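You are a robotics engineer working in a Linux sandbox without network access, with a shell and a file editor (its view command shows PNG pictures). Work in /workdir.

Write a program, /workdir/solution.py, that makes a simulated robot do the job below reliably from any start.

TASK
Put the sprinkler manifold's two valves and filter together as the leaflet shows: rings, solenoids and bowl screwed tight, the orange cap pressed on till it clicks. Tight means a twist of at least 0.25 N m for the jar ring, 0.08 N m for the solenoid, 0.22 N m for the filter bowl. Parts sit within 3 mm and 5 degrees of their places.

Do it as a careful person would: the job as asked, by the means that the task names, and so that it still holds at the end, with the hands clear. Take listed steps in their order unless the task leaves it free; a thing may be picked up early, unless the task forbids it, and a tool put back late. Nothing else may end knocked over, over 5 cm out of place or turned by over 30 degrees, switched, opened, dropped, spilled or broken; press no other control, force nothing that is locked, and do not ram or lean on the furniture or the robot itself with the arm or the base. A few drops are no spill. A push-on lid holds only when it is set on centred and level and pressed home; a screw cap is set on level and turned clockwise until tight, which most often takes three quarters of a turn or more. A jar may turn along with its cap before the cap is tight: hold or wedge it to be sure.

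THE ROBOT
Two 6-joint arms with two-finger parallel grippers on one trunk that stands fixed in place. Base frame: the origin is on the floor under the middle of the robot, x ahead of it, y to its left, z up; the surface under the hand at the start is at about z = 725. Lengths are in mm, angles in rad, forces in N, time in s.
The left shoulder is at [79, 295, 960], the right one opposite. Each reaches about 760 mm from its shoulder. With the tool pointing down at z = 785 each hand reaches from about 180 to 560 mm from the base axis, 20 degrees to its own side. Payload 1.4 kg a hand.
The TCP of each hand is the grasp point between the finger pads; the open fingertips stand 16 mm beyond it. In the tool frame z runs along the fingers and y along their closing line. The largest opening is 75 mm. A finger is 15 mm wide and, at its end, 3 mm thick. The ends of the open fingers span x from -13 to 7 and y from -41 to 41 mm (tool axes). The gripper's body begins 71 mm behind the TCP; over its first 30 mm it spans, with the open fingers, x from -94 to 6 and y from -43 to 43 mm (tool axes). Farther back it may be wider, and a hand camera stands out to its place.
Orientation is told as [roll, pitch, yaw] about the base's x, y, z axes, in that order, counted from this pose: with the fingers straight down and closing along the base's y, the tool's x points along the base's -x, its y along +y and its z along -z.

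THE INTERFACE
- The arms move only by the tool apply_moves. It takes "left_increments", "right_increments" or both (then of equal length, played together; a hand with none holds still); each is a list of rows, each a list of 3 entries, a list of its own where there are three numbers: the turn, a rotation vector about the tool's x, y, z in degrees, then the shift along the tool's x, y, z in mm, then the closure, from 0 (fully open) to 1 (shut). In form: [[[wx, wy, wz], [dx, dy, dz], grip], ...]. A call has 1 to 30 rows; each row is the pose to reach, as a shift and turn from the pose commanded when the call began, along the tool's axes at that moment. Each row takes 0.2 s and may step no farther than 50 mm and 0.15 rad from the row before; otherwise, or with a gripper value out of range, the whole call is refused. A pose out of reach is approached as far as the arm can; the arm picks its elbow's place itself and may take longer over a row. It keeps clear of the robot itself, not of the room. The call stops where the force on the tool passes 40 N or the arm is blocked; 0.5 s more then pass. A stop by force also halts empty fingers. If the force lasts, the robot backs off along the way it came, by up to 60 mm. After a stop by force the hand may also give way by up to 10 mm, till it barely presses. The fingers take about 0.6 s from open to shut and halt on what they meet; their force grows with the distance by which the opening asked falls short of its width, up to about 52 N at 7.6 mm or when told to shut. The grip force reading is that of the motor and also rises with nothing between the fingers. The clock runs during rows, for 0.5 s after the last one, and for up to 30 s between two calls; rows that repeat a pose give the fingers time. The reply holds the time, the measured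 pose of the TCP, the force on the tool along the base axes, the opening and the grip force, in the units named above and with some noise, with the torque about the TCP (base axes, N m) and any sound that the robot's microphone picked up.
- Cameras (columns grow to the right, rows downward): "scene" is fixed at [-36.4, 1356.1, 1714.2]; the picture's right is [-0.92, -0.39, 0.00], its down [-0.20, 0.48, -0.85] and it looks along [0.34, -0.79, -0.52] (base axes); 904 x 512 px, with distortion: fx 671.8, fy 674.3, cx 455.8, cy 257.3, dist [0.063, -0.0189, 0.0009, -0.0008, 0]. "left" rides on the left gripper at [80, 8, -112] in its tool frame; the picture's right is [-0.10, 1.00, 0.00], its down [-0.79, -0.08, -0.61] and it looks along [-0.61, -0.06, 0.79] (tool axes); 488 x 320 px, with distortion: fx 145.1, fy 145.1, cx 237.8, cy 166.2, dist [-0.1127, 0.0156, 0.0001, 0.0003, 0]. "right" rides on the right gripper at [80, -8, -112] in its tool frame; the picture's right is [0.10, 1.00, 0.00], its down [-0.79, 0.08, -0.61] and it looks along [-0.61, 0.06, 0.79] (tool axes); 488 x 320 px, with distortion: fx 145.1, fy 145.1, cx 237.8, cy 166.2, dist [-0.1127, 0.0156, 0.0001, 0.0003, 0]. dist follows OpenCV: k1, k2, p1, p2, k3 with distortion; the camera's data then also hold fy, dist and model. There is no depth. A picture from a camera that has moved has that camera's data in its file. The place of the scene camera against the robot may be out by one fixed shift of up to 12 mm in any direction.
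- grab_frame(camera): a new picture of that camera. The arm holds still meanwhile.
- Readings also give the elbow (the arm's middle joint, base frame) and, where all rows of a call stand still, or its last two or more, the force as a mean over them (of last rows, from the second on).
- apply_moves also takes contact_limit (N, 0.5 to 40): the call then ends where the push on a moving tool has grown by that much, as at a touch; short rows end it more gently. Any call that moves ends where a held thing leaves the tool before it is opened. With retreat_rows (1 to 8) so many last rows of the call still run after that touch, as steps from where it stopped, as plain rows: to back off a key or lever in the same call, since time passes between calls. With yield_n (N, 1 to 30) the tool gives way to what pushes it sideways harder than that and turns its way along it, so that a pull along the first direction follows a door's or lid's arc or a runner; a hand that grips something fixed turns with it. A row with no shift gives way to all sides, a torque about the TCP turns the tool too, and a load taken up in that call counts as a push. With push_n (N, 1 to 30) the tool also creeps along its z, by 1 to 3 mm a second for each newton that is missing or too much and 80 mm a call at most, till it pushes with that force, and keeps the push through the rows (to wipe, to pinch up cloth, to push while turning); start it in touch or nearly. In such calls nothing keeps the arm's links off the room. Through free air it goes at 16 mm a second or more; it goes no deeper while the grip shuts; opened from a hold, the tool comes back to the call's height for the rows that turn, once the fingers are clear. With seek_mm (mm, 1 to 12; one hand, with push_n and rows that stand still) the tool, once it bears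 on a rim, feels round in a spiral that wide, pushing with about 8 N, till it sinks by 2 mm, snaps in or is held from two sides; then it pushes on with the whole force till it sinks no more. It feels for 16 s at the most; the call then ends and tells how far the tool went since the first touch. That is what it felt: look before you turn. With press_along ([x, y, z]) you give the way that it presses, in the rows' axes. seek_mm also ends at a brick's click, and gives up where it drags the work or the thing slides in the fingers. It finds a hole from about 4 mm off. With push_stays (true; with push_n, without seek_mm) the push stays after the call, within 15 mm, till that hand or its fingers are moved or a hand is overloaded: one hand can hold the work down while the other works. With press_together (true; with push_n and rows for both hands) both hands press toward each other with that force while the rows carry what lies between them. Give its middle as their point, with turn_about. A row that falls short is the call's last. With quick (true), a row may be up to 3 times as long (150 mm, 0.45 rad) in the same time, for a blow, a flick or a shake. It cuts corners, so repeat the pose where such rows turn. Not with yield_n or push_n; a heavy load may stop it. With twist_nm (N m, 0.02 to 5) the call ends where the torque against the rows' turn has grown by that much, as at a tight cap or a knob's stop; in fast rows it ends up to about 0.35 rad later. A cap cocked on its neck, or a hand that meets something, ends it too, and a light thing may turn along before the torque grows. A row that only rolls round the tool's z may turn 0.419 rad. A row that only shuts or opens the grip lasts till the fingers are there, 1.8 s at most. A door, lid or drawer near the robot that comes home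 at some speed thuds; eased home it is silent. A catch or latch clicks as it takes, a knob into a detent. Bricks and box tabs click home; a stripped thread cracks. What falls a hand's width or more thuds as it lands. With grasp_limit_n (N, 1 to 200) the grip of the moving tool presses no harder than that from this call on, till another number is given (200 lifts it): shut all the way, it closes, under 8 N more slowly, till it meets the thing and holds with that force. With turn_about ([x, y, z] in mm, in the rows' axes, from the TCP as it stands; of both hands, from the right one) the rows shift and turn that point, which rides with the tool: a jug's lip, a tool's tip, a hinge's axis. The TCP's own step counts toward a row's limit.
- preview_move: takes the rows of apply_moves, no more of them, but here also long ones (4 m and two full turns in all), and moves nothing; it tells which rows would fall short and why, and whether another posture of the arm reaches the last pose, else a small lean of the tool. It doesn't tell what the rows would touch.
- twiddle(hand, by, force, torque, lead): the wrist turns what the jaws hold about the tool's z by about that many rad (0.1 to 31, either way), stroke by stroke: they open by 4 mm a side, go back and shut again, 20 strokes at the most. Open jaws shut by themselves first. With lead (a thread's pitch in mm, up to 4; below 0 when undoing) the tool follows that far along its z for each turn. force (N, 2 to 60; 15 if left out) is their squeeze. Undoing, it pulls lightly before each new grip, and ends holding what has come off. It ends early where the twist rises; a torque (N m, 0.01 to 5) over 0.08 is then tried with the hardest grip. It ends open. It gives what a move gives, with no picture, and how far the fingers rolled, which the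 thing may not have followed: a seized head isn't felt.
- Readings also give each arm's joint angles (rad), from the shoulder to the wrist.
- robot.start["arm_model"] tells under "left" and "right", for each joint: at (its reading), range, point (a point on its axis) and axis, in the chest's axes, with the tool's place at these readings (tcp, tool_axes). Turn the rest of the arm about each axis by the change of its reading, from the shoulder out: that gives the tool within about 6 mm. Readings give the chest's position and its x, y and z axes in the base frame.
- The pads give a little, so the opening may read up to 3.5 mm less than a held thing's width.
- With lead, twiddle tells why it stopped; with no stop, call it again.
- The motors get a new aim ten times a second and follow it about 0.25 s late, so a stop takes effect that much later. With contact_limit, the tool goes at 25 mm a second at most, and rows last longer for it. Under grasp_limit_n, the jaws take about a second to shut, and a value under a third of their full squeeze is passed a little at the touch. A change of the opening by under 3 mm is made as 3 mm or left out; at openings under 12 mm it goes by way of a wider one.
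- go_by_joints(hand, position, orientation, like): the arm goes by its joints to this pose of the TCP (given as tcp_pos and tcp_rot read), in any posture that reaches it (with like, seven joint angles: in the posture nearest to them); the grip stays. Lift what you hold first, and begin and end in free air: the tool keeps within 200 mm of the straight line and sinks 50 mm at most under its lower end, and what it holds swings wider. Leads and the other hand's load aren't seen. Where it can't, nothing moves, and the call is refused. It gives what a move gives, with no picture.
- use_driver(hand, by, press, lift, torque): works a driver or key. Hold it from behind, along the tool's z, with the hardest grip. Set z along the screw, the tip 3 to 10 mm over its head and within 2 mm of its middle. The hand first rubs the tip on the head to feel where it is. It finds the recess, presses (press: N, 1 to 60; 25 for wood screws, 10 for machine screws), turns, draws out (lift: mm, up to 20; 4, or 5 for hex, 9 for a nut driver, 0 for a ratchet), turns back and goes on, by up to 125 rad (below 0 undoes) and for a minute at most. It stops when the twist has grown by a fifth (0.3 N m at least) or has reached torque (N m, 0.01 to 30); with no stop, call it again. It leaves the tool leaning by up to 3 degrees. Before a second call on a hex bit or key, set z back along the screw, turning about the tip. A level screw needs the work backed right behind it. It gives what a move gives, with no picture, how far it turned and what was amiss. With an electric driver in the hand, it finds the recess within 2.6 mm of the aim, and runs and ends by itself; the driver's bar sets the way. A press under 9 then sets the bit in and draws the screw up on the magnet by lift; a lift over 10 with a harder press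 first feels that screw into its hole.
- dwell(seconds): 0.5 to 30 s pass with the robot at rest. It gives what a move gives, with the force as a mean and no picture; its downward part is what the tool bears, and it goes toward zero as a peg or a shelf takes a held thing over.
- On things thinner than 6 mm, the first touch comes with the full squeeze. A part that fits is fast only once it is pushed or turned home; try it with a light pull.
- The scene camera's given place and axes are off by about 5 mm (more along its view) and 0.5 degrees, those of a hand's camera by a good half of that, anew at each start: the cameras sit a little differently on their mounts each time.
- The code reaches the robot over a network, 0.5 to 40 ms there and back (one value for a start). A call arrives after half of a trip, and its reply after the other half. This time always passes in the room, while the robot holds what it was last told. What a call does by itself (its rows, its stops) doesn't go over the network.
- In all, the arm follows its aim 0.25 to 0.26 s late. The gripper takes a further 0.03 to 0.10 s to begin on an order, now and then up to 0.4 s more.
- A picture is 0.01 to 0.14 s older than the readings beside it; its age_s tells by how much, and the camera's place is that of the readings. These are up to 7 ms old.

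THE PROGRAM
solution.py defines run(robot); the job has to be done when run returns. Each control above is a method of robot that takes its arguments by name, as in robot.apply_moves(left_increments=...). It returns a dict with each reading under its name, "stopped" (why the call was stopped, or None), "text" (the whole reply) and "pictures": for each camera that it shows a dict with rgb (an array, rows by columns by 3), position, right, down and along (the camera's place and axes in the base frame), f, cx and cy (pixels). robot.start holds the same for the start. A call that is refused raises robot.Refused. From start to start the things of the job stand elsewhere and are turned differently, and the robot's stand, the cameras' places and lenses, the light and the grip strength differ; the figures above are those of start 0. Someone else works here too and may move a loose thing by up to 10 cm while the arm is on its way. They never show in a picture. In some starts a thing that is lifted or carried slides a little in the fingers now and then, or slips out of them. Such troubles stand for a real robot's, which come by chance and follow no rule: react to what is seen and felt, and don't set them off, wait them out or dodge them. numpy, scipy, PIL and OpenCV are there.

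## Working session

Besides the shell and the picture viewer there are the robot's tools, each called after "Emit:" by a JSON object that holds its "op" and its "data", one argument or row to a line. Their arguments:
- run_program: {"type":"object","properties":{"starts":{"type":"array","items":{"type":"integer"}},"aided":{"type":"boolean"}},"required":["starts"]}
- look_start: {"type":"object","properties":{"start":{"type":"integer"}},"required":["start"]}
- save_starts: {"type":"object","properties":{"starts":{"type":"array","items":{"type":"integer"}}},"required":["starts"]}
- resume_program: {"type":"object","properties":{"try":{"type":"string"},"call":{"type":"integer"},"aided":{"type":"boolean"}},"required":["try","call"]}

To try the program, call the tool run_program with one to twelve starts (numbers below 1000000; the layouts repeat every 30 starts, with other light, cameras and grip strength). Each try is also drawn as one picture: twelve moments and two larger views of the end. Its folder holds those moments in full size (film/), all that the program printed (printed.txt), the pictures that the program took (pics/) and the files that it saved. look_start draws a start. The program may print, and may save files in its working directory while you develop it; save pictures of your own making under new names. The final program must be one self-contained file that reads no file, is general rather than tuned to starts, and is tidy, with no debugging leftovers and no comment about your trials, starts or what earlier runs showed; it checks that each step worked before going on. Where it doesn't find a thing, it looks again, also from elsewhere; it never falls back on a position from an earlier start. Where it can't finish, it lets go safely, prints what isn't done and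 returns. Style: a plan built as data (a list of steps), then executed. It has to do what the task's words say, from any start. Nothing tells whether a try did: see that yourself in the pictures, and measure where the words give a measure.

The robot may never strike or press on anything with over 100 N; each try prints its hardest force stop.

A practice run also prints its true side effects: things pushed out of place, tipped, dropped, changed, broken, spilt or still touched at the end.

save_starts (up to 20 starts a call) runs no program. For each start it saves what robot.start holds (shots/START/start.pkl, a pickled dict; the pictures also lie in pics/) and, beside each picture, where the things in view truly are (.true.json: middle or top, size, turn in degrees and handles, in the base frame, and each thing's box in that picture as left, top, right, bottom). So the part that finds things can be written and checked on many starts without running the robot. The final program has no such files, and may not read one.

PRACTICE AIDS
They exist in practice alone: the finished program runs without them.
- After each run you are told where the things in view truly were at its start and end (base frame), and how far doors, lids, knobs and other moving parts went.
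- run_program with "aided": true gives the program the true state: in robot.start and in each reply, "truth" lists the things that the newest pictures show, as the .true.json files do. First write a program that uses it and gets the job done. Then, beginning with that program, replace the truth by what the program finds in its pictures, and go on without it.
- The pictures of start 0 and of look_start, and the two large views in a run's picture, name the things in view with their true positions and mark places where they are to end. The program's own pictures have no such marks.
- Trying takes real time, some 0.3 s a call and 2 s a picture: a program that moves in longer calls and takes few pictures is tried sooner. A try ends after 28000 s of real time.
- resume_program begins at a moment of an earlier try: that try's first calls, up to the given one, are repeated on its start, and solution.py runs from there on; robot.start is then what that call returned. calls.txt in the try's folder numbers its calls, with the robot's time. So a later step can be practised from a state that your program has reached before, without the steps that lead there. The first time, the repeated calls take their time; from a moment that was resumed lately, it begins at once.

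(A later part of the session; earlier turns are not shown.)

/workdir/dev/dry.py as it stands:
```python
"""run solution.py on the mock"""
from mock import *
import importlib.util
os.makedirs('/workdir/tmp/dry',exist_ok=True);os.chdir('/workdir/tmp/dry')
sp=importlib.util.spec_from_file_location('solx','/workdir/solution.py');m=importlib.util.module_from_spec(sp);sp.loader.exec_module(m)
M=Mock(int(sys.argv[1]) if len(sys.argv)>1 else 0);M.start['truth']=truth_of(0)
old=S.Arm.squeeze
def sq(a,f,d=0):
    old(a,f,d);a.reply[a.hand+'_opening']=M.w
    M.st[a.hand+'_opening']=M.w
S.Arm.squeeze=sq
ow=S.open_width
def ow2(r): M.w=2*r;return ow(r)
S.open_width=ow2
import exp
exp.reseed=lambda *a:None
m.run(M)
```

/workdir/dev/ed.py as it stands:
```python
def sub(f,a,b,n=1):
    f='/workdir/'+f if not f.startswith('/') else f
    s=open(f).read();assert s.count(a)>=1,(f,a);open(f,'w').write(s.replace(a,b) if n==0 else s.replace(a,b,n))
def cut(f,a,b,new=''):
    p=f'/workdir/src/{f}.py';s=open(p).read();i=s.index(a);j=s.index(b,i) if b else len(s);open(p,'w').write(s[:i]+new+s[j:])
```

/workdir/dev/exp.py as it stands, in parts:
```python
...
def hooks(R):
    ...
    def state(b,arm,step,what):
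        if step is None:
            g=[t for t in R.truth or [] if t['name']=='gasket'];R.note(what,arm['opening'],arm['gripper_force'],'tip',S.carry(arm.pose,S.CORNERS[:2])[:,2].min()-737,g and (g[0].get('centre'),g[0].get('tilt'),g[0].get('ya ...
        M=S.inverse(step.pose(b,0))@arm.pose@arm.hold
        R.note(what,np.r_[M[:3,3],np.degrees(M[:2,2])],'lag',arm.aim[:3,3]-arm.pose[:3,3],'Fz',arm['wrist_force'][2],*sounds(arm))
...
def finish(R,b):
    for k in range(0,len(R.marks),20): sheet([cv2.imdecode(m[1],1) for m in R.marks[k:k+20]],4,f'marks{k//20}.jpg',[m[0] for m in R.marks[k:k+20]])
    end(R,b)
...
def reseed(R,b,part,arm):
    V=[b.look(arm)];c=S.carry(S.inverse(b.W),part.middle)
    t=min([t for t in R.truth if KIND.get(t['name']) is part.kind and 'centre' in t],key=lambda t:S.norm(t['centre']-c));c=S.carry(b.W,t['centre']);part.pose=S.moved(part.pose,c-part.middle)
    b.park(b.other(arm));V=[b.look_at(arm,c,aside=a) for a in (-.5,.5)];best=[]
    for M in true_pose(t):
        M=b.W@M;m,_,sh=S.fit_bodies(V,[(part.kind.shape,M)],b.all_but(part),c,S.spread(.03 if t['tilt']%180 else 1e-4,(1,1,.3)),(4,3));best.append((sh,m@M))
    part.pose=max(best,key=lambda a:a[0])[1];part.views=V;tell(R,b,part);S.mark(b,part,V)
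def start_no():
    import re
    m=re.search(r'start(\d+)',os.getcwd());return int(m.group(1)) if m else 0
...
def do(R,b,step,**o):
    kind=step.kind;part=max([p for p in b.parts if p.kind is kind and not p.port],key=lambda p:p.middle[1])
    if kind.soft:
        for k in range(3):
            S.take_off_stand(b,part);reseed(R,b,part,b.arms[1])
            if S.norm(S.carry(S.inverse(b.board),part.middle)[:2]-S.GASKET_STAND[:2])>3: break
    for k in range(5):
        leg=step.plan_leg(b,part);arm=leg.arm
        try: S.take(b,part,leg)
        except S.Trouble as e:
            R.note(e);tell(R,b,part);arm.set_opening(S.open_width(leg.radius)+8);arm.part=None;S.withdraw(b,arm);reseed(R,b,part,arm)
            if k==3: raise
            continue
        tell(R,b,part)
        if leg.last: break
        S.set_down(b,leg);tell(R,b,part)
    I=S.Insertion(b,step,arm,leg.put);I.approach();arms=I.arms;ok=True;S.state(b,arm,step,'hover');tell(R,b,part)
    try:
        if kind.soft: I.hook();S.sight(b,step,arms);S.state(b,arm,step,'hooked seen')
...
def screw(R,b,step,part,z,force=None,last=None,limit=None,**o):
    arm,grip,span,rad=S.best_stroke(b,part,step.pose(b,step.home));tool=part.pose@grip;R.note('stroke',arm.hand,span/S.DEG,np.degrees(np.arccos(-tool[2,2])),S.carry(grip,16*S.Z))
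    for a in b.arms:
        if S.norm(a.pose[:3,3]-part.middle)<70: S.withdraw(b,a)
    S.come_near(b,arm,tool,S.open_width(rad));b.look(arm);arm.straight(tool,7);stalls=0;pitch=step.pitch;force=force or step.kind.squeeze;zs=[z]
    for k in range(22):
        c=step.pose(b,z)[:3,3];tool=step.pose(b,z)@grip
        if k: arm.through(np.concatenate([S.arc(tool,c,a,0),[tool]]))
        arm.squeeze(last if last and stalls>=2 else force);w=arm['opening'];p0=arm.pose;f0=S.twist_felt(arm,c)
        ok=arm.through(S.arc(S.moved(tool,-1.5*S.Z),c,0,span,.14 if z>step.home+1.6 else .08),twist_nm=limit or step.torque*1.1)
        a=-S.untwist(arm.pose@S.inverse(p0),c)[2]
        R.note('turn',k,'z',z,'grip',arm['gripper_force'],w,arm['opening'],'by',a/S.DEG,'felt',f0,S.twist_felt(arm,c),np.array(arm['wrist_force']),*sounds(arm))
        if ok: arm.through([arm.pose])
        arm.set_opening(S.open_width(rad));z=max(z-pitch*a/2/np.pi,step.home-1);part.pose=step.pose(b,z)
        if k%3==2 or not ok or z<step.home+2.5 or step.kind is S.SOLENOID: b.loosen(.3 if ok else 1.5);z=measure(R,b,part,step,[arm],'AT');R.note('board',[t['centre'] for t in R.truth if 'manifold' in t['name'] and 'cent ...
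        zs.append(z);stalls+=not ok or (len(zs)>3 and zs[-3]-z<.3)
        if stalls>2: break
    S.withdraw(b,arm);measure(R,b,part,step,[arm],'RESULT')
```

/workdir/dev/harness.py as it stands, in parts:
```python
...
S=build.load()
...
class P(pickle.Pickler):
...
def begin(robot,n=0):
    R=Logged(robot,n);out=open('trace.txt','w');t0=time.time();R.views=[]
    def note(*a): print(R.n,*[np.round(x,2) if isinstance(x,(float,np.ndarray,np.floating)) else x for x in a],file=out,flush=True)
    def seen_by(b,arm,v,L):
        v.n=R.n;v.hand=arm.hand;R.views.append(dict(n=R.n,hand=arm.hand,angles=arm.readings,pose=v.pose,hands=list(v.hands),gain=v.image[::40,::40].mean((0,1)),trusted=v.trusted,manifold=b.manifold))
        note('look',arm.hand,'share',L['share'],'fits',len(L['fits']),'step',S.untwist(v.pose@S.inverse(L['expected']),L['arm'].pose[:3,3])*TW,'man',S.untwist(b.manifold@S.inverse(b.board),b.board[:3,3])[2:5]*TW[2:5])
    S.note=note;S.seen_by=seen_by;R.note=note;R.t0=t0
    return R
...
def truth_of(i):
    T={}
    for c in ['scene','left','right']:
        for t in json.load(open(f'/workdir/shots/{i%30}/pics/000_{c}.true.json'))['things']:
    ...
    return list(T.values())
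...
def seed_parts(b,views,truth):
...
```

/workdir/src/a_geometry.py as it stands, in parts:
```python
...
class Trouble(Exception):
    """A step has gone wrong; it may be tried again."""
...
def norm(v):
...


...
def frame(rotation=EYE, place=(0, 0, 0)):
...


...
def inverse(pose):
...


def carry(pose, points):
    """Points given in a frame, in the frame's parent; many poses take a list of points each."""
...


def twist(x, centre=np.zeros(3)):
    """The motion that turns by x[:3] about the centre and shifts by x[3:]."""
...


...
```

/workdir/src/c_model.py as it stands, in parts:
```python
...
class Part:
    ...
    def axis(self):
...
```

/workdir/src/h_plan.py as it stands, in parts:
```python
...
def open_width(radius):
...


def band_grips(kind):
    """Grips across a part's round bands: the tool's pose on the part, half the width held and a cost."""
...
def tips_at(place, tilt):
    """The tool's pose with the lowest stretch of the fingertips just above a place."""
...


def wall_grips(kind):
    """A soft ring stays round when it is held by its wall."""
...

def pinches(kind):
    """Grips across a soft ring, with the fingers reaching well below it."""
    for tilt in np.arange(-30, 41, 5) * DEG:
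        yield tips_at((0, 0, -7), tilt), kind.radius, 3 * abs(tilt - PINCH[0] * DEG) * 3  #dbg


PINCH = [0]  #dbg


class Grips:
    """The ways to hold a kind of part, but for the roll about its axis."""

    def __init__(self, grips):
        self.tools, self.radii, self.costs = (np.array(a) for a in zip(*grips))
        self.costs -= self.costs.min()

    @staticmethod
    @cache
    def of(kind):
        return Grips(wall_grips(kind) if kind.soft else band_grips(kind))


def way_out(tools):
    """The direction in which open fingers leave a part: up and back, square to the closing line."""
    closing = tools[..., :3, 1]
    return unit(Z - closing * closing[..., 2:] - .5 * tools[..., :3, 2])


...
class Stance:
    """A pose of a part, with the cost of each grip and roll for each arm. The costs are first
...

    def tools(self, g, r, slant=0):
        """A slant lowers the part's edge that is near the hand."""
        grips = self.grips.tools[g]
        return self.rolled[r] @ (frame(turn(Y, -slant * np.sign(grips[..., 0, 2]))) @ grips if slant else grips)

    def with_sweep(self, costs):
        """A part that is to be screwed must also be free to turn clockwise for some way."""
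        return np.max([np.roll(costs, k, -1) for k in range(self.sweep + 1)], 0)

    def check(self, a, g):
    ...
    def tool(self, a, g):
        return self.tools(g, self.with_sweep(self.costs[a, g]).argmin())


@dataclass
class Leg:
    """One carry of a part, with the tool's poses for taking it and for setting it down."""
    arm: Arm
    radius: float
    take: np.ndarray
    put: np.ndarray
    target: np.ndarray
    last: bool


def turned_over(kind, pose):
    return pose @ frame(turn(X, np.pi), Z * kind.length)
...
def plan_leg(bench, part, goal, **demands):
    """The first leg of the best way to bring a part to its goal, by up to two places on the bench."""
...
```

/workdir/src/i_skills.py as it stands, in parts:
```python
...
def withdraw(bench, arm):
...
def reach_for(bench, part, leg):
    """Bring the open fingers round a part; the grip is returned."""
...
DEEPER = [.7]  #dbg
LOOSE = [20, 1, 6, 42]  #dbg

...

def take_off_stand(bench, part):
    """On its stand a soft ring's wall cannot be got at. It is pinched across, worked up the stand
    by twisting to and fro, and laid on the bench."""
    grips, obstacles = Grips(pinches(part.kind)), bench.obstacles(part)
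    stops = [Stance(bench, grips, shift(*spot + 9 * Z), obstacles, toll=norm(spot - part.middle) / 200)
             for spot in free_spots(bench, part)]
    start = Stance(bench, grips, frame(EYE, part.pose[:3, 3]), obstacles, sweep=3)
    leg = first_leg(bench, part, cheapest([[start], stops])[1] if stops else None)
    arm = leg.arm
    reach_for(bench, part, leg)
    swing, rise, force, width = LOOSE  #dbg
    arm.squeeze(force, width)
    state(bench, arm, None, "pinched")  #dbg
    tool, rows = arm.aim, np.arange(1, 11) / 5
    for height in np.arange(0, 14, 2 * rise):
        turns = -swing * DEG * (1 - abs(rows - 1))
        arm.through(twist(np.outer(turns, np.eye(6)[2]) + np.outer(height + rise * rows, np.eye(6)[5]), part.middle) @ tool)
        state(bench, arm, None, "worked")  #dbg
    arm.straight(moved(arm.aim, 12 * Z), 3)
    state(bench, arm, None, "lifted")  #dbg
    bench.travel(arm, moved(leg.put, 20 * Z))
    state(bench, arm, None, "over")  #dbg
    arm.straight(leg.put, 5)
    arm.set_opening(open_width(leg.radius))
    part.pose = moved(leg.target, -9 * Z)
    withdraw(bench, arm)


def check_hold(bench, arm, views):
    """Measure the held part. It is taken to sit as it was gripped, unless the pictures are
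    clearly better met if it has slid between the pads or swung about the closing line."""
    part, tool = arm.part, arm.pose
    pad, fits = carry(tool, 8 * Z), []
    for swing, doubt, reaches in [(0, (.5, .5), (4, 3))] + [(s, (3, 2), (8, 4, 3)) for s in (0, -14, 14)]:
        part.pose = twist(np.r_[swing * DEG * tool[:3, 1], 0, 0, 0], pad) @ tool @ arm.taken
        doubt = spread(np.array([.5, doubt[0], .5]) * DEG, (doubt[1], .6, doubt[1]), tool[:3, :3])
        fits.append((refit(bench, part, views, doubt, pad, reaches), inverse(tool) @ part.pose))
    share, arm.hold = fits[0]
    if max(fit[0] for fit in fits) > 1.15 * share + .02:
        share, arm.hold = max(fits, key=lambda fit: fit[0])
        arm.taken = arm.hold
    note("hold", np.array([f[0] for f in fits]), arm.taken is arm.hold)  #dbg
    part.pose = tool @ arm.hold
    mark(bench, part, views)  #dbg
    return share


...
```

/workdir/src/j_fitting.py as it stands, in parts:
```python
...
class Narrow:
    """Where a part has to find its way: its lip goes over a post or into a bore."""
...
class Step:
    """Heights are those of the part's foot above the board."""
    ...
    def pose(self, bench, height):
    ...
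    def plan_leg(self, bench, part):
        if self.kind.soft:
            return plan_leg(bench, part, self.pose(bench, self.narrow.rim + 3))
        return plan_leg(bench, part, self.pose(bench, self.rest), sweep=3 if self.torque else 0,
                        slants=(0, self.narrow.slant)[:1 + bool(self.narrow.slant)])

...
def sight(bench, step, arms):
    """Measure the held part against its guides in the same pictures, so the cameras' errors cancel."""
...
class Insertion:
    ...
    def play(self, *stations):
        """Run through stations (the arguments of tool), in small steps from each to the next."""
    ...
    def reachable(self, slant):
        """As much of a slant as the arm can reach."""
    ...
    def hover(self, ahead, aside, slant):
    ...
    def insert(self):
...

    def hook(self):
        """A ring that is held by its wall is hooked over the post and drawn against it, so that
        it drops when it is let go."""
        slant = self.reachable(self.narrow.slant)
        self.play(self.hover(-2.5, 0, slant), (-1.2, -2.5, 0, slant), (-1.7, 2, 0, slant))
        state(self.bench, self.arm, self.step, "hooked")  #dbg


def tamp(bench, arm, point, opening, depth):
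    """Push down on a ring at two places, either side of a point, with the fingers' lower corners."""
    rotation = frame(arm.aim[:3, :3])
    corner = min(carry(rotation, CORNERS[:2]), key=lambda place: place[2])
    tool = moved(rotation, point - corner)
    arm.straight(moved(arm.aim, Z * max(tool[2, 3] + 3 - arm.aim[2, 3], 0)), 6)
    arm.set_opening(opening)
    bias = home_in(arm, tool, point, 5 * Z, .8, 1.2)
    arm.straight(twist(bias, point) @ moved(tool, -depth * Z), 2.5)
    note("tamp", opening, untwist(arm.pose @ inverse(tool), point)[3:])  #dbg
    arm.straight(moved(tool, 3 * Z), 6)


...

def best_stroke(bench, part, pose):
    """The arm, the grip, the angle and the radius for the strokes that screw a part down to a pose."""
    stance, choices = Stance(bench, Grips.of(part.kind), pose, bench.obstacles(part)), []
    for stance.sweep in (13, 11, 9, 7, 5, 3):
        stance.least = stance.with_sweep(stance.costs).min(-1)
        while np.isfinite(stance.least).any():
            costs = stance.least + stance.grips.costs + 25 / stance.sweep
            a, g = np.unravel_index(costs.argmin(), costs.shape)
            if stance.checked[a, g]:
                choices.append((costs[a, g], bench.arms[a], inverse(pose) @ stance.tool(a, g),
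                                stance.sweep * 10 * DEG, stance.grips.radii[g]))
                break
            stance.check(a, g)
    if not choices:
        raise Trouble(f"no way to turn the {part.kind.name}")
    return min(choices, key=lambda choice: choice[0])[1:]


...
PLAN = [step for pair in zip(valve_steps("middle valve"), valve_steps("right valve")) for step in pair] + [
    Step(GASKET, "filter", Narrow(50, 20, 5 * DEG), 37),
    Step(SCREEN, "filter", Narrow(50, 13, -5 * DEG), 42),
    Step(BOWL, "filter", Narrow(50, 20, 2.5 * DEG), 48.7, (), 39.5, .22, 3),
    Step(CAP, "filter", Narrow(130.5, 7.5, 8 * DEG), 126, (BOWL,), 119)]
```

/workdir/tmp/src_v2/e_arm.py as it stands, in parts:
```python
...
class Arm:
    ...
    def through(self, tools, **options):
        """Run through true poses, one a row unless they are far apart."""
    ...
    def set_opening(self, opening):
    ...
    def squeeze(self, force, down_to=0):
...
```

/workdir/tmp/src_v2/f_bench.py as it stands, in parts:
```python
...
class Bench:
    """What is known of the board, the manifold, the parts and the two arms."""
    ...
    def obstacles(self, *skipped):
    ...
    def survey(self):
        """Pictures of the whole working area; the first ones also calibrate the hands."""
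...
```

View /workdir/tmp/a.png

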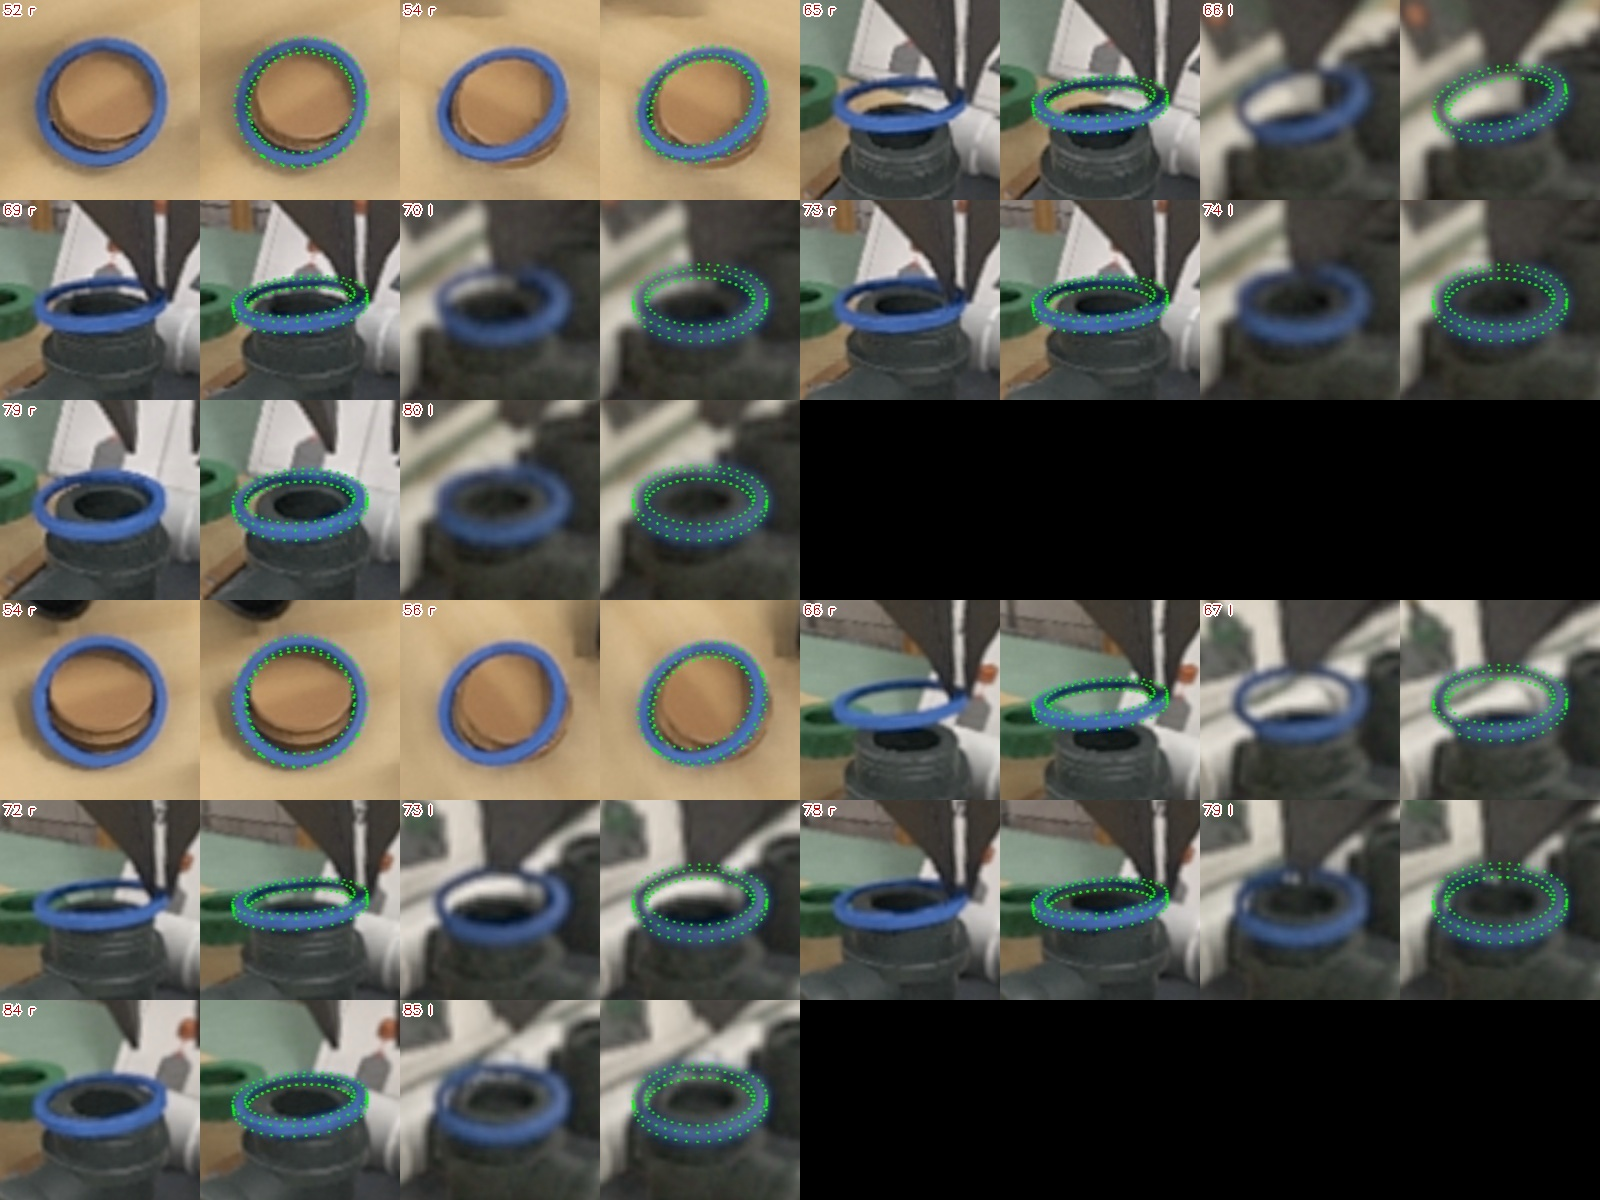

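```bash
cd /workdir/dev; cat > e1.py <<'E'
from ed import *
f='src/h_plan.py'
cut('h_plan','def pinches','def way_out','''def pinches(kind):
    """Grips across a soft ring, with the fingers reaching well below it."""
    for tilt in np.arange(-30, 41, 5) * DEG:
        yield tips_at((0, 0, -6.8), tilt), kind.radius, 3 * abs(tilt - 20 * DEG)


class Grips:
    """The ways to hold a kind of part, but for the roll about its axis."""

    def __init__(self, grips):
        self.tools, self.radii, self.costs = (np.array(a) for a in zip(*grips))
        self.costs -= self.costs.min()
        # A slant about these axes lowers the edge near the hand or, held by the wall, the edge across from it.
        aside, ahead = np.sign(self.tools[:, 1:2, 3].round(3)), np.sign(self.tools[:, :1, 2])
        self.slant_axes = np.where(aside, aside * X, -ahead * Y)

    @staticmethod
    @cache
    def of(kind):
        return Grips(wall_grips(kind) if kind.soft else band_grips(kind))


''')
cut('h_plan','    def tools(self, g, r','    def with_sweep','''    def tools(self, g, r, slant=0):
        grips = self.grips.tools[g]
        if slant and grips.size:
            grips = frame(Rotation.from_rotvec(slant * self.grips.slant_axes[g]).as_matrix()) @ grips
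        return self.rolled[r] @ grips

''')
sub(f,'''        return self.tools(g, self.with_sweep(self.costs[a, g]).argmin())
''','''        return self.tools(g, self.with_sweep(self.costs[a, g]).argmin())

    def best(self, sweep):
        """The cheapest grip that is free to sweep so far: its cost and a leg that goes nowhere."""
        self.sweep = sweep
        self.least = self.with_sweep(self.costs).min(-1)
        while np.isfinite(self.least).any():
            costs = self.least + self.grips.costs
            a, g = np.unravel_index(costs.argmin(), costs.shape)
            if self.checked[a, g]:
                tool = self.tool(a, g)
                return costs[a, g], Leg(self.bench.arms[a], self.grips.radii[g], tool, tool, self.pose, True)
            self.check(a, g)
        return np.inf, None
''')
cut('i_skills','def take_off_stand','def check_hold','''def unseat(bench, part):
    """On its stand a soft ring's wall cannot be got at. It is pinched across and worked up and
    sideways, twisting to and fro, so that it comes to lie askew."""
    part.pose = frame(EYE, part.middle - part.kind.shape.middle)
    _, leg = Stance(bench, Grips(pinches(part.kind)), part.pose, bench.obstacles(part)).best(3)
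    if leg is None:
        raise Trouble(f"no way to take the {part.kind.name}")
    arm, share = leg.arm, np.arange(1, 71) / 70
    reach_for(bench, part, leg)
    arm.squeeze(7, 2 * leg.radius - 8)
    aside = arm.aim[:3, 1] * bench.random.choice((-1, 1))
    turns = np.outer(np.arccos(np.cos(14 * np.pi * share)) / np.pi, -20 * DEG * Z)
    tools = twist(np.c_[turns, np.outer(share, 14 * Z) + np.outer(share ** 2, SIDEWAYS[0] * aside)], part.middle) @ arm.aim
    for stroke in np.split(tools, 7):
        arm.through(stroke)
        state(bench, arm, None, "worked")  #dbg
    arm.set_opening(open_width(leg.radius))
    withdraw(bench, arm)


''')
sub('src/i_skills.py','LOOSE = [20, 1, 6, 42]  #dbg','SIDEWAYS = [10]  #dbg')
f='src/j_fitting.py'
sub(f,"self.narrow.rim + 3))","self.narrow.rim + 3), slants=(self.narrow.slant / 2, self.narrow.slant))")
cut('j_fitting','    def hook(self):','def tamp','''    def hook(self):
        """A ring that is held by its wall is hooked over the post and drawn against it, so that
        it drops when it is let go."""
        slant = self.reachable(self.narrow.slant)
        pull, less = HOOK  #dbg
        self.play(self.hover(-3, 0, slant), (-.7, -3, 0, slant), (-.7, pull, 0, slant))
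        state(self.bench, self.arm, self.step, "hooked")  #dbg
        sight(self.bench, self.step, self.arms)  #dbg
        state(self.bench, self.arm, self.step, "hooked seen")  #dbg
        self.play((-.7, pull, 0, slant), (-2.7, pull, 0, slant * less))
        state(self.bench, self.arm, self.step, "levelled")  #dbg


HOOK = [5, .4]  #dbg


''')
cut('j_fitting','def best_stroke','def arc','''def best_stroke(bench, part, pose):
    """The grip and the angle for the strokes that screw a part down to a pose."""
    stance, choices = Stance(bench, Grips.of(part.kind), pose, bench.obstacles(part)), []
    for sweep in (13, 11, 9, 7, 5, 3):
        cost, leg = stance.best(sweep)
        choices.append((cost + 25 / sweep, leg, sweep * 10 * DEG))
    _, leg, span = min(choices, key=lambda choice: choice[0])
    if leg is None:
        raise Trouble(f"no way to turn the {part.kind.name}")
    return leg, span


''')
sub(f,'Step(GASKET, "filter", Narrow(50, 20, 5 * DEG), 37)','Step(GASKET, "filter", Narrow(50, 20, 9 * DEG), 37)')
f='dev/exp.py'
sub(f,"""        for k in range(3):
            S.take_off_stand(b,part);reseed(R,b,part,b.arms[1])
            if S.norm(S.carry(S.inverse(b.board),part.middle)[:2]-S.GASKET_STAND[:2])>3: break
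""","""        for k in range(5):
            S.unseat(b,part);reseed(R,b,part,b.arms[1])
            try: step.plan_leg(b,part);break
            except S.Trouble: pass
""")
sub(f,"arm,grip,span,rad=S.best_stroke(b,part,step.pose(b,step.home));","leg,span=S.best_stroke(b,part,step.pose(b,step.home));arm,rad,grip=leg.arm,leg.radius,S.inverse(leg.target)@leg.take;")
E
python e1.py; cat > ../solution.py <<'E'
import sys
sys.path.insert(0,'/workdir/dev')
from exp import *
def run(robot):
    R=begin(robot);hooks(R);b=None;n=start_no()
    V={0:(10,5,.4),1:(10,5,.4),2:(10,7,.4),3:(10,7,.4),4:(6,5,.2),6:(6,5,.2),9:(6,7,.6),10:(10,7,.6),15:(10,7,.2),24:(14,7,.2),27:(14,5,.6),29:(14,9,.4)}[n]
    S.SIDEWAYS[0]=V[0];S.HOOK[:]=V[1:]
    try:
        b=S.Bench(R);V=b.survey();seed_parts(b,V,truth_of(n));del V
        do(R,b,S.PLAN[12])
    except Exception: R.note(traceback.format_exc())
    finally: finish(R,b)
E
sed -i 's/^exp.reseed=.*/def rs(R,b,p,a): p.pose=S.twist(np.array([.35,0,0,0,-5,1.]),p.middle)@p.pose\nexp.reseed=rs/' dry.py; timeout 500 python dry.py 2>&1 | tail -5; grep -v "look\|miss\|refit\|guide" ../tmp/dry/trace.txt | cut -c1-200 | tail -16
```

```text
56 hold [0.03 0.03 0.02 0.03] False
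57 hover [-0.01 -0.   56.98  5.77 -6.86] lag [-0. -0. -0.] Fz -0.2
57 TRUTH gasket [582.0, -162.0, 747.0] tilt 0 yaw -90.0 est-true [ 48.64 297.91  53.51]
60 hold [0.02 0.02 0.02 0.02] False
61 entry [ 1.93 -2.3  57.15  5.77 -6.86] lag [-0. -0. -0.] Fz -0.2
62 hooked [-3.23  3.85 49.29  5.76 -6.86] lag [-0. -0. -0.] Fz -0.2
64 hold [0.07 0.05 0.01 0.05] False
64 hooked seen [-3.27  3.95 49.15  5.78 -6.95] lag [-0. -0. -0.] Fz -0.2
65 levelled [-3.23  3.84 47.28  2.31 -2.75] lag [-0. -0. -0.] Fz -0.2
67 hold [0.07 0.06 0.03 0.07] False
67 hooked seen [-3.23  3.88 47.04  2.27 -2.81] lag [-0. -0. -0.] Fz -0.2
67 TRUTH gasket [582.0, -162.0, 747.0] tilt 0 yaw -90.0 est-true [ 44.87 301.83  38.93]
71 TRUTH gasket [582.0, -162.0, 747.0] tilt 0 yaw -90.0 est-true [ 44.97 301.78  38.93]
73 TRUTH gasket [582.0, -162.0, 747.0] tilt 0 yaw -90.0 est-true [ 48.18 298.2   -0.34]
73 RESULT gasket [0.02 0.06 7.76] [0.01 0.02]
74 wall 13 robot 5 cpu 13
```

Emit:
{"op": "run_program", "data": {
  "starts": [0,2,3,4,9,10,15,24,29],
  "aided": true
}}

```text
start 0: the program ran to its end; ended at 148 s after 100 calls; force stops 0; side effects: none; picture: runs/017_start0/film.png
truly, at the start (base frame, mm): diaphragm middle [408.0, 271.0, 738.0], turned -171.0 degrees; spring middle [407.0, 39.0, 734.0], turned 52.0 degrees; bonnet middle [580.0, 330.0, 760.0], turned -90.0 degrees; plunger middle [406.0, 100.0, 740.0], turned -96.0 degrees; diaphragm middle [473.0, 296.0, 750.0], turned -147.0 degrees; spring middle [432.0, 1.0, 734.0], turned 141.0 degrees; bonnet middle [580.0, 254.0, 760.0], turned -90.0 degrees; plunger middle [545.0, -107.0, 752.0], turned -152.0 degrees; gasket middle [582.0, -162.0, 747.0], turned -90.0 degrees; filter screen middle [552.0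, -231.0, 772.0], turned 149.0 degrees; jar ring middle [701.0, 350.0, 746.0], turned 174.0 degrees; solenoid middle [413.0, 179.0, 738.0], turned -179.0 degrees; jar ring middle [678.0, 246.0, 746.0], turned -90.0 degrees; solenoid middle [390.0, -174.0, 738.0], turned -83.0 degrees; filter bowl middle [721.0, -233.0, 756.0], turned -18.0 degrees; flush cap middle [464.0, -208.0, 744.0], turned 41.0 degrees
truly, at the end (base frame, mm): diaphragm middle [408.0, 271.0, 738.0], turned -171.0 degrees; spring middle [407.0, 39.0, 734.0], turned 52.0 degrees; bonnet middle [580.0, 330.0, 760.0], turned -90.0 degrees; plunger middle [406.0, 100.0, 740.0], turned -96.0 degrees; diaphragm middle [473.0, 296.0, 750.0], turned -147.0 degrees; spring middle [432.0, 1.0, 734.0], turned 141.0 degrees; bonnet middle [580.0, 254.0, 760.0], turned -90.0 degrees; plunger middle [545.0, -107.0, 752.0], turned -151.0 degrees; gasket middle [631.0, 134.0, 789.0], turned -100.0 degrees; filter screen middle [552.0, -231.0, 772.0], turned 149.0 degrees; jar ring middle [701.0, 350.0, 746.0], turned 174.0 degrees; solenoid middle [413.0, 179.0, 738.0], turned -179.0 degrees; jar ring middle [678.0, 246.0, 746.0], turned -90.0 degrees; solenoid middle [390.0, -174.0, 738.0], turned -83.0 degrees; filter bowl middle [720.0, -237.0, 756.0], turned -103.0 degrees; flush cap middle [464.0, -208.0, 744.0], turned 41.0 degrees

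start 2: the program ran to its end; ended at 128 s after 87 calls; force stops 0; side effects: none; picture: runs/017_start2/film.png
truly, at the start (base frame, mm): diaphragm middle [372.0, 44.0, 738.0], turned -166.0 degrees; spring middle [362.0, -118.0, 734.0], turned 92.0 degrees; bonnet middle [368.0, 177.0, 748.0], turned -8.0 degrees; plunger middle [421.0, -161.0, 752.0], turned -12.0 degrees; diaphragm middle [432.0, 121.0, 750.0], turned -100.0 degrees; spring middle [461.0, -180.0, 746.0], turned -103.0 degrees; bonnet middle [530.0, 104.0, 760.0], turned -90.0 degrees; plunger middle [385.0, -62.0, 740.0], turned -122.0 degrees; gasket middle [532.0, -312.0, 747.0], turned -90.0 degrees; filter screen middle [673.0, -405.0, 772.0], turned 24.0 degrees; jar ring middle [679.0, 179.0, 746.0], turned 146.0 degrees; solenoid middle [406.0, -118.0, 750.0], turned 59.0 degrees; jar ring middle [628.0, 96.0, 746.0], turned -90.0 degrees; solenoid middle [338.0, -292.0, 738.0], turned -154.0 degrees; filter bowl middle [628.0, -340.0, 782.0], turned -90.0 degrees; flush cap middle [387.0, -227.0, 732.0], turned -118.0 degrees
truly, at the end (base frame, mm): diaphragm middle [372.0, 44.0, 738.0], turned -166.0 degrees; spring middle [362.0, -118.0, 734.0], turned 92.0 degrees; bonnet middle [368.0, 177.0, 748.0], turned -8.0 degrees; plunger middle [421.0, -161.0, 752.0], turned -12.0 degrees; diaphragm middle [432.0, 121.0, 750.0], turned -100.0 degrees; spring middle [461.0, -180.0, 746.0], turned -103.0 degrees; bonnet middle [530.0, 104.0, 760.0], turned -90.0 degrees; plunger middle [385.0, -62.0, 740.0], turned -122.0 degrees; gasket middle [579.0, -11.0, 790.0], turned -96.0 degrees; jar ring middle [679.0, 179.0, 746.0], turned 146.0 degrees; solenoid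 middle [408.0, -119.0, 750.0], turned -24.0 degrees; jar ring middle [628.0, 96.0, 746.0], turned -90.0 degrees; solenoid middle [338.0, -292.0, 738.0], turned -154.0 degrees; filter bowl middle [628.0, -340.0, 782.0], turned -90.0 degrees; flush cap middle [387.0, -227.0, 732.0], turned -118.0 degrees; sprinkler manifold middle [585.0, -100.0, 762.0], turned -90.0 degrees

start 3: the program ran to its end; ended at 119 s after 85 calls; force stops 0; side effects: none; picture: runs/017_start3/film.png
truly, at the start (base frame, mm): diaphragm middle [379.0, 219.0, 738.0], turned -36.0 degrees; spring middle [494.0, -141.0, 746.0], turned -97.0 degrees; bonnet middle [353.0, 134.0, 748.0], turned -159.0 degrees; plunger middle [348.0, -140.0, 740.0], turned 28.0 degrees; diaphragm middle [453.0, 223.0, 750.0], turned -179.0 degrees; spring middle [390.0, 43.0, 732.0], turned -90.0 degrees; bonnet middle [560.0, 154.0, 760.0], turned -94.0 degrees; plunger middle [366.0, -40.0, 740.0], turned 114.0 degrees; gasket middle [532.0, -262.0, 747.0], turned -90.0 degrees; filter screen middle [563.0, -320.0, 772.0], turned -150.0 degrees; jar ring middle [628.0, 232.0, 746.0], turned -90.0 degrees; solenoid middle [421.0, -125.0, 750.0], turned -163.0 degrees; jar ring middle [628.0, 146.0, 746.0], turned -90.0 degrees; solenoid middle [458.0, -300.0, 750.0], turned 0.0 degrees; filter bowl middle [654.0, -354.0, 759.0], turned -103.0 degrees; flush cap middle [367.0, -200.0, 732.0], turned -35.0 degrees
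truly, at the end (base frame, mm): diaphragm middle [379.0, 219.0, 738.0], turned -36.0 degrees; spring middle [494.0, -141.0, 746.0], turned -97.0 degrees; bonnet middle [353.0, 134.0, 748.0], turned -159.0 degrees; plunger middle [348.0, -140.0, 740.0], turned 28.0 degrees; diaphragm middle [453.0, 223.0, 750.0], turned -179.0 degrees; spring middle [390.0, 43.0, 732.0], turned -90.0 degrees; bonnet middle [560.0, 154.0, 760.0], turned -94.0 degrees; plunger middle [366.0, -40.0, 740.0], turned 114.0 degrees; gasket middle [582.0, 37.0, 787.0], turned -54.0 degrees; filter screen middle [563.0, -320.0, 772.0], turned -150.0 degrees; jar ring middle [628.0, 232.0, 746.0], turned -90.0 degrees; solenoid middle [421.0, -127.0, 750.0], turned -79.0 degrees; jar ring middle [628.0, 146.0, 746.0], turned -90.0 degrees; solenoid middle [459.0, -298.0, 750.0], turned 66.0 degrees; filter bowl middle [648.0, -354.0, 758.0], turned -170.0 degrees; flush cap middle [367.0, -200.0, 732.0], turned -35.0 degrees

start 4: the program ran to its end; ended at 129 s after 86 calls; force stops 0; side effects: none; picture: runs/017_start4/film.png
truly, at the start (base frame, mm): diaphragm middle [386.0, 131.0, 740.0], turned 83.0 degrees; spring middle [381.0, -140.0, 734.0], turned -122.0 degrees; bonnet middle [368.0, 200.0, 748.0], turned 1.0 degrees; plunger middle [492.0, -221.0, 752.0], turned 2.0 degrees; diaphragm middle [547.0, 199.0, 750.0], turned 124.0 degrees; spring middle [381.0, -16.0, 734.0], turned 101.0 degrees; bonnet middle [554.0, 123.0, 760.0], turned 125.0 degrees; plunger middle [367.0, -74.0, 740.0], turned -9.0 degrees; gasket middle [532.0, -312.0, 747.0], turned -90.0 degrees; filter screen middle [490.0, -381.0, 772.0], turned -171.0 degrees; jar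 ring middle [628.0, 182.0, 746.0], turned -90.0 degrees; solenoid middle [379.0, -162.0, 741.0], turned 114.0 degrees; jar ring middle [628.0, 96.0, 746.0], turned -90.0 degrees; solenoid middle [379.0, -242.0, 738.0], turned 167.0 degrees; filter bowl middle [647.0, -400.0, 759.0], turned -107.0 degrees; flush cap middle [347.0, -312.0, 732.0], turned 110.0 degrees
truly, at the end (base frame, mm): diaphragm middle [386.0, 131.0, 740.0], turned 83.0 degrees; spring middle [381.0, -140.0, 734.0], turned -122.0 degrees; bonnet middle [368.0, 200.0, 748.0], turned 1.0 degrees; plunger middle [492.0, -221.0, 752.0], turned 2.0 degrees; diaphragm middle [547.0, 199.0, 750.0], turned 124.0 degrees; spring middle [381.0, -16.0, 734.0], turned 101.0 degrees; bonnet middle [554.0, 123.0, 760.0], turned 125.0 degrees; plunger middle [367.0, -74.0, 740.0], turned -9.0 degrees; gasket middle [581.0, -14.0, 788.0], turned -73.0 degrees; filter screen middle [490.0, -381.0, 772.0], turned -171.0 degrees; jar ring middle [628.0, 182.0, 746.0], turned -90.0 degrees; solenoid middle [379.0, -163.0, 741.0], turned 114.0 degrees; jar ring middle [628.0, 96.0, 746.0], turned -90.0 degrees; solenoid middle [379.0, -242.0, 738.0], turned 167.0 degrees; filter bowl middle [642.0, -400.0, 759.0], turned -171.0 degrees; flush cap middle [347.0, -312.0, 732.0], turned 110.0 degrees

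start 9: the program ran to its end; ended at 116 s after 83 calls; force stops 0; side effects: none; picture: runs/017_start9/film.png
truly, at the start (base frame, mm): diaphragm middle [346.0, 251.0, 738.0], turned 164.0 degrees; spring middle [410.0, 169.0, 746.0], turned 20.0 degrees; bonnet middle [360.0, 334.0, 748.0], turned 18.0 degrees; plunger middle [465.0, -33.0, 752.0], turned 145.0 degrees; diaphragm middle [431.0, 334.0, 750.0], turned 65.0 degrees; spring middle [376.0, 131.0, 734.0], turned -125.0 degrees; bonnet middle [530.0, 254.0, 760.0], turned -90.0 degrees; plunger middle [350.0, 169.0, 740.0], turned -141.0 degrees; gasket middle [532.0, -162.0, 747.0], turned -90.0 degrees; filter screen middle [522.0, -262.0, 772.0], turned -144.0 degrees; jar ring middle [609.0, 332.0, 746.0], turned -3.0 degrees; solenoid middle [342.0, 30.0, 738.0], turned 41.0 degrees; jar ring middle [628.0, 246.0, 746.0], turned -90.0 degrees; solenoid middle [417.0, -63.0, 750.0], turned 13.0 degrees; filter bowl middle [599.0, -230.0, 759.0], turned 9.0 degrees; flush cap middle [428.0, -237.0, 744.0], turned -85.0 degrees
truly, at the end (base frame, mm): diaphragm middle [346.0, 251.0, 738.0], turned 164.0 degrees; spring middle [410.0, 169.0, 746.0], turned 20.0 degrees; bonnet middle [360.0, 334.0, 748.0], turned 18.0 degrees; plunger middle [465.0, -33.0, 752.0], turned 145.0 degrees; diaphragm middle [431.0, 334.0, 750.0], turned 65.0 degrees; spring middle [376.0, 131.0, 734.0], turned -125.0 degrees; bonnet middle [530.0, 254.0, 760.0], turned -90.0 degrees; plunger middle [350.0, 169.0, 740.0], turned -141.0 degrees; gasket middle [579.0, 139.0, 790.0], turned -105.0 degrees; filter screen middle [522.0, -262.0, 772.0], turned -144.0 degrees; jar ring middle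 [609.0, 332.0, 746.0], turned -3.0 degrees; solenoid middle [342.0, 30.0, 738.0], turned 41.0 degrees; jar ring middle [628.0, 246.0, 746.0], turned -90.0 degrees; solenoid middle [417.0, -63.0, 750.0], turned 13.0 degrees; filter bowl middle [599.0, -230.0, 759.0], turned 9.0 degrees; flush cap middle [428.0, -237.0, 744.0], turned -85.0 degrees

start 10: the program ran to its end; ended at 121 s after 84 calls; force stops 0; side effects: none; picture: runs/017_start10/film.png
truly, at the start (base frame, mm): diaphragm middle [424.0, 273.0, 750.0], turned 176.0 degrees; spring middle [369.0, 129.0, 734.0], turned -114.0 degrees; bonnet middle [377.0, 198.0, 748.0], turned 81.0 degrees; plunger middle [408.0, -24.0, 752.0], turned -172.0 degrees; diaphragm middle [466.0, 213.0, 750.0], turned -98.0 degrees; spring middle [385.0, 81.0, 734.0], turned 38.0 degrees; bonnet middle [556.0, 205.0, 760.0], turned 81.0 degrees; plunger middle [508.0, -153.0, 752.0], turned 103.0 degrees; gasket middle [532.0, -212.0, 747.0], turned -90.0 degrees; filter screen middle [668.0, -304.0, 772.0], turned -65.0 degrees; jar ring middle [628.0, 282.0, 746.0], turned -90.0 degrees; solenoid middle [369.0, -26.0, 738.0], turned 123.0 degrees; jar ring middle [628.0, 196.0, 746.0], turned -90.0 degrees; solenoid middle [359.0, -257.0, 738.0], turned 160.0 degrees; filter bowl middle [582.0, -288.0, 759.0], turned 160.0 degrees; flush cap middle [369.0, -314.0, 732.0], turned 10.0 degrees
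truly, at the end (base frame, mm): diaphragm middle [424.0, 273.0, 750.0], turned 176.0 degrees; spring middle [369.0, 129.0, 734.0], turned -114.0 degrees; bonnet middle [377.0, 198.0, 748.0], turned 81.0 degrees; plunger middle [408.0, -24.0, 752.0], turned -172.0 degrees; diaphragm middle [466.0, 213.0, 750.0], turned -98.0 degrees; spring middle [385.0, 81.0, 734.0], turned 38.0 degrees; bonnet middle [556.0, 205.0, 760.0], turned 81.0 degrees; plunger middle [508.0, -153.0, 752.0], turned 103.0 degrees; gasket middle [581.0, 88.0, 789.0], turned -107.0 degrees; filter screen middle [668.0, -304.0, 772.0], turned -65.0 degrees; jar ring middle [628.0, 282.0, 746.0], turned -90.0 degrees; solenoid middle [369.0, -26.0, 738.0], turned 123.0 degrees; jar ring middle [628.0, 196.0, 746.0], turned -90.0 degrees; solenoid middle [359.0, -257.0, 738.0], turned 160.0 degrees; filter bowl middle [583.0, -286.0, 759.0], turned 108.0 degrees; flush cap middle [369.0, -314.0, 732.0], turned 10.0 degrees

start 15: the program ran to its end; ended at 112 s after 82 calls; force stops 0; side effects: none; picture: runs/017_start15/film.png
truly, at the start (base frame, mm): diaphragm middle [440.0, 230.0, 750.0], turned -90.0 degrees; spring middle [344.0, 53.0, 734.0], turned 156.0 degrees; bonnet middle [377.0, 215.0, 748.0], turned 19.0 degrees; plunger middle [379.0, -48.0, 740.0], turned -42.0 degrees; diaphragm middle [343.0, 131.0, 738.0], turned -115.0 degrees; spring middle [389.0, -85.0, 734.0], turned -145.0 degrees; bonnet middle [530.0, 154.0, 760.0], turned -90.0 degrees; plunger middle [442.0, -109.0, 752.0], turned -134.0 degrees; gasket middle [532.0, -262.0, 747.0], turned -90.0 degrees; filter screen middle [618.0, -347.0, 772.0], turned -161.0 degrees; jar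 ring middle [647.0, 261.0, 746.0], turned -121.0 degrees; solenoid middle [405.0, 49.0, 750.0], turned 135.0 degrees; jar ring middle [628.0, 146.0, 746.0], turned -90.0 degrees; solenoid middle [349.0, -156.0, 738.0], turned -43.0 degrees; filter bowl middle [628.0, -290.0, 782.0], turned -90.0 degrees; flush cap middle [381.0, -269.0, 732.0], turned 108.0 degrees
truly, at the end (base frame, mm): diaphragm middle [440.0, 230.0, 750.0], turned -90.0 degrees; spring middle [344.0, 53.0, 734.0], turned 156.0 degrees; bonnet middle [377.0, 215.0, 748.0], turned 19.0 degrees; plunger middle [379.0, -48.0, 740.0], turned -42.0 degrees; diaphragm middle [343.0, 131.0, 738.0], turned -115.0 degrees; spring middle [389.0, -85.0, 734.0], turned -145.0 degrees; bonnet middle [530.0, 154.0, 760.0], turned -90.0 degrees; plunger middle [442.0, -109.0, 752.0], turned -134.0 degrees; gasket middle [585.0, 37.0, 787.0], turned -94.0 degrees; filter screen middle [618.0, -347.0, 772.0], turned -161.0 degrees; jar ring middle [647.0, 261.0, 746.0], turned -121.0 degrees; solenoid middle [405.0, 52.0, 750.0], turned 82.0 degrees; jar ring middle [628.0, 146.0, 746.0], turned -90.0 degrees; solenoid middle [349.0, -156.0, 738.0], turned -43.0 degrees; filter bowl middle [628.0, -290.0, 782.0], turned -90.0 degrees; flush cap middle [381.0, -269.0, 732.0], turned 108.0 degrees

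start 24: the program ran to its end; ended at 151 s after 101 calls; force stops 0; side effects: none; picture: runs/017_start24/film.png
truly, at the start (base frame, mm): diaphragm middle [497.0, 256.0, 750.0], turned -139.0 degrees; spring middle [418.0, 74.0, 734.0], turned -20.0 degrees; bonnet middle [580.0, 330.0, 760.0], turned -90.0 degrees; plunger middle [471.0, 169.0, 752.0], turned -119.0 degrees; diaphragm middle [411.0, 298.0, 738.0], turned 136.0 degrees; spring middle [407.0, -35.0, 734.0], turned -67.0 degrees; bonnet middle [567.0, 264.0, 760.0], turned 112.0 degrees; plunger middle [555.0, -91.0, 752.0], turned 27.0 degrees; gasket middle [582.0, -162.0, 747.0], turned -90.0 degrees; filter screen middle [532.0, -216.0, 772.0], turned -73.0 degrees; jar ring middle [678.0, 332.0, 746.0], turned -90.0 degrees; solenoid middle [398.0, 177.0, 738.0], turned -106.0 degrees; jar ring middle [678.0, 246.0, 746.0], turned -90.0 degrees; solenoid middle [453.0, -181.0, 750.0], turned 59.0 degrees; filter bowl middle [693.0, -254.0, 759.0], turned -47.0 degrees; flush cap middle [509.0, -122.0, 744.0], turned 69.0 degrees
truly, at the end (base frame, mm): diaphragm middle [497.0, 256.0, 750.0], turned -139.0 degrees; spring middle [418.0, 74.0, 734.0], turned -20.0 degrees; bonnet middle [580.0, 330.0, 760.0], turned -90.0 degrees; plunger middle [471.0, 169.0, 752.0], turned -119.0 degrees; diaphragm middle [411.0, 298.0, 738.0], turned 136.0 degrees; spring middle [407.0, -35.0, 734.0], turned -67.0 degrees; bonnet middle [567.0, 264.0, 760.0], turned 112.0 degrees; plunger middle [555.0, -91.0, 752.0], turned 27.0 degrees; gasket middle [635.0, 132.0, 786.0], turned -122.0 degrees; filter screen middle [532.0, -216.0, 772.0], turned -73.0 degrees; jar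 ring middle [678.0, 332.0, 746.0], turned -90.0 degrees; solenoid middle [398.0, 177.0, 738.0], turned -106.0 degrees; jar ring middle [678.0, 246.0, 746.0], turned -90.0 degrees; solenoid middle [455.0, -182.0, 750.0], turned -17.0 degrees; filter bowl middle [766.0, -209.0, 749.0], turned -161.0 degrees; flush cap middle [509.0, -122.0, 744.0], turned 69.0 degrees

start 29: the program ran to its end; ended at 116 s after 81 calls; force stops 0; side effects: none; picture: runs/017_start29/film.png
truly, at the start (base frame, mm): diaphragm middle [439.0, 206.0, 750.0], turned 101.0 degrees; spring middle [482.0, -95.0, 746.0], turned -16.0 degrees; bonnet middle [518.0, 271.0, 760.0], turned -126.0 degrees; plunger middle [345.0, 47.0, 740.0], turned -69.0 degrees; diaphragm middle [377.0, 237.0, 738.0], turned 2.0 degrees; spring middle [388.0, 115.0, 734.0], turned -114.0 degrees; bonnet middle [530.0, 204.0, 760.0], turned -90.0 degrees; plunger middle [403.0, 35.0, 752.0], turned 62.0 degrees; gasket middle [532.0, -212.0, 747.0], turned -90.0 degrees; filter screen middle [477.0, -291.0, 772.0], turned -73.0 degrees; jar ring middle [598.0, 312.0, 746.0], turned 73.0 degrees; solenoid middle [358.0, -86.0, 738.0], turned -138.0 degrees; jar ring middle [628.0, 196.0, 746.0], turned -90.0 degrees; solenoid middle [371.0, -238.0, 738.0], turned -173.0 degrees; filter bowl middle [615.0, -237.0, 759.0], turned -45.0 degrees; flush cap middle [352.0, -276.0, 732.0], turned -10.0 degrees
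truly, at the end (base frame, mm): diaphragm middle [439.0, 206.0, 750.0], turned 101.0 degrees; spring middle [482.0, -95.0, 746.0], turned -16.0 degrees; bonnet middle [518.0, 271.0, 760.0], turned -126.0 degrees; plunger middle [345.0, 47.0, 740.0], turned -69.0 degrees; diaphragm middle [377.0, 237.0, 738.0], turned 2.0 degrees; spring middle [388.0, 115.0, 734.0], turned -114.0 degrees; bonnet middle [530.0, 204.0, 760.0], turned -90.0 degrees; plunger middle [403.0, 35.0, 752.0], turned 62.0 degrees; gasket middle [579.0, 88.0, 789.0], turned -102.0 degrees; filter screen middle [477.0, -291.0, 772.0], turned -73.0 degrees; jar ring middle [598.0, 312.0, 746.0], turned 73.0 degrees; solenoid middle [358.0, -86.0, 738.0], turned -138.0 degrees; jar ring middle [628.0, 196.0, 746.0], turned -90.0 degrees; solenoid middle [371.0, -238.0, 738.0], turned -173.0 degrees; filter bowl middle [616.0, -236.0, 759.0], turned 7.0 degrees; flush cap middle [352.0, -276.0, 732.0], turned -10.0 degrees
```

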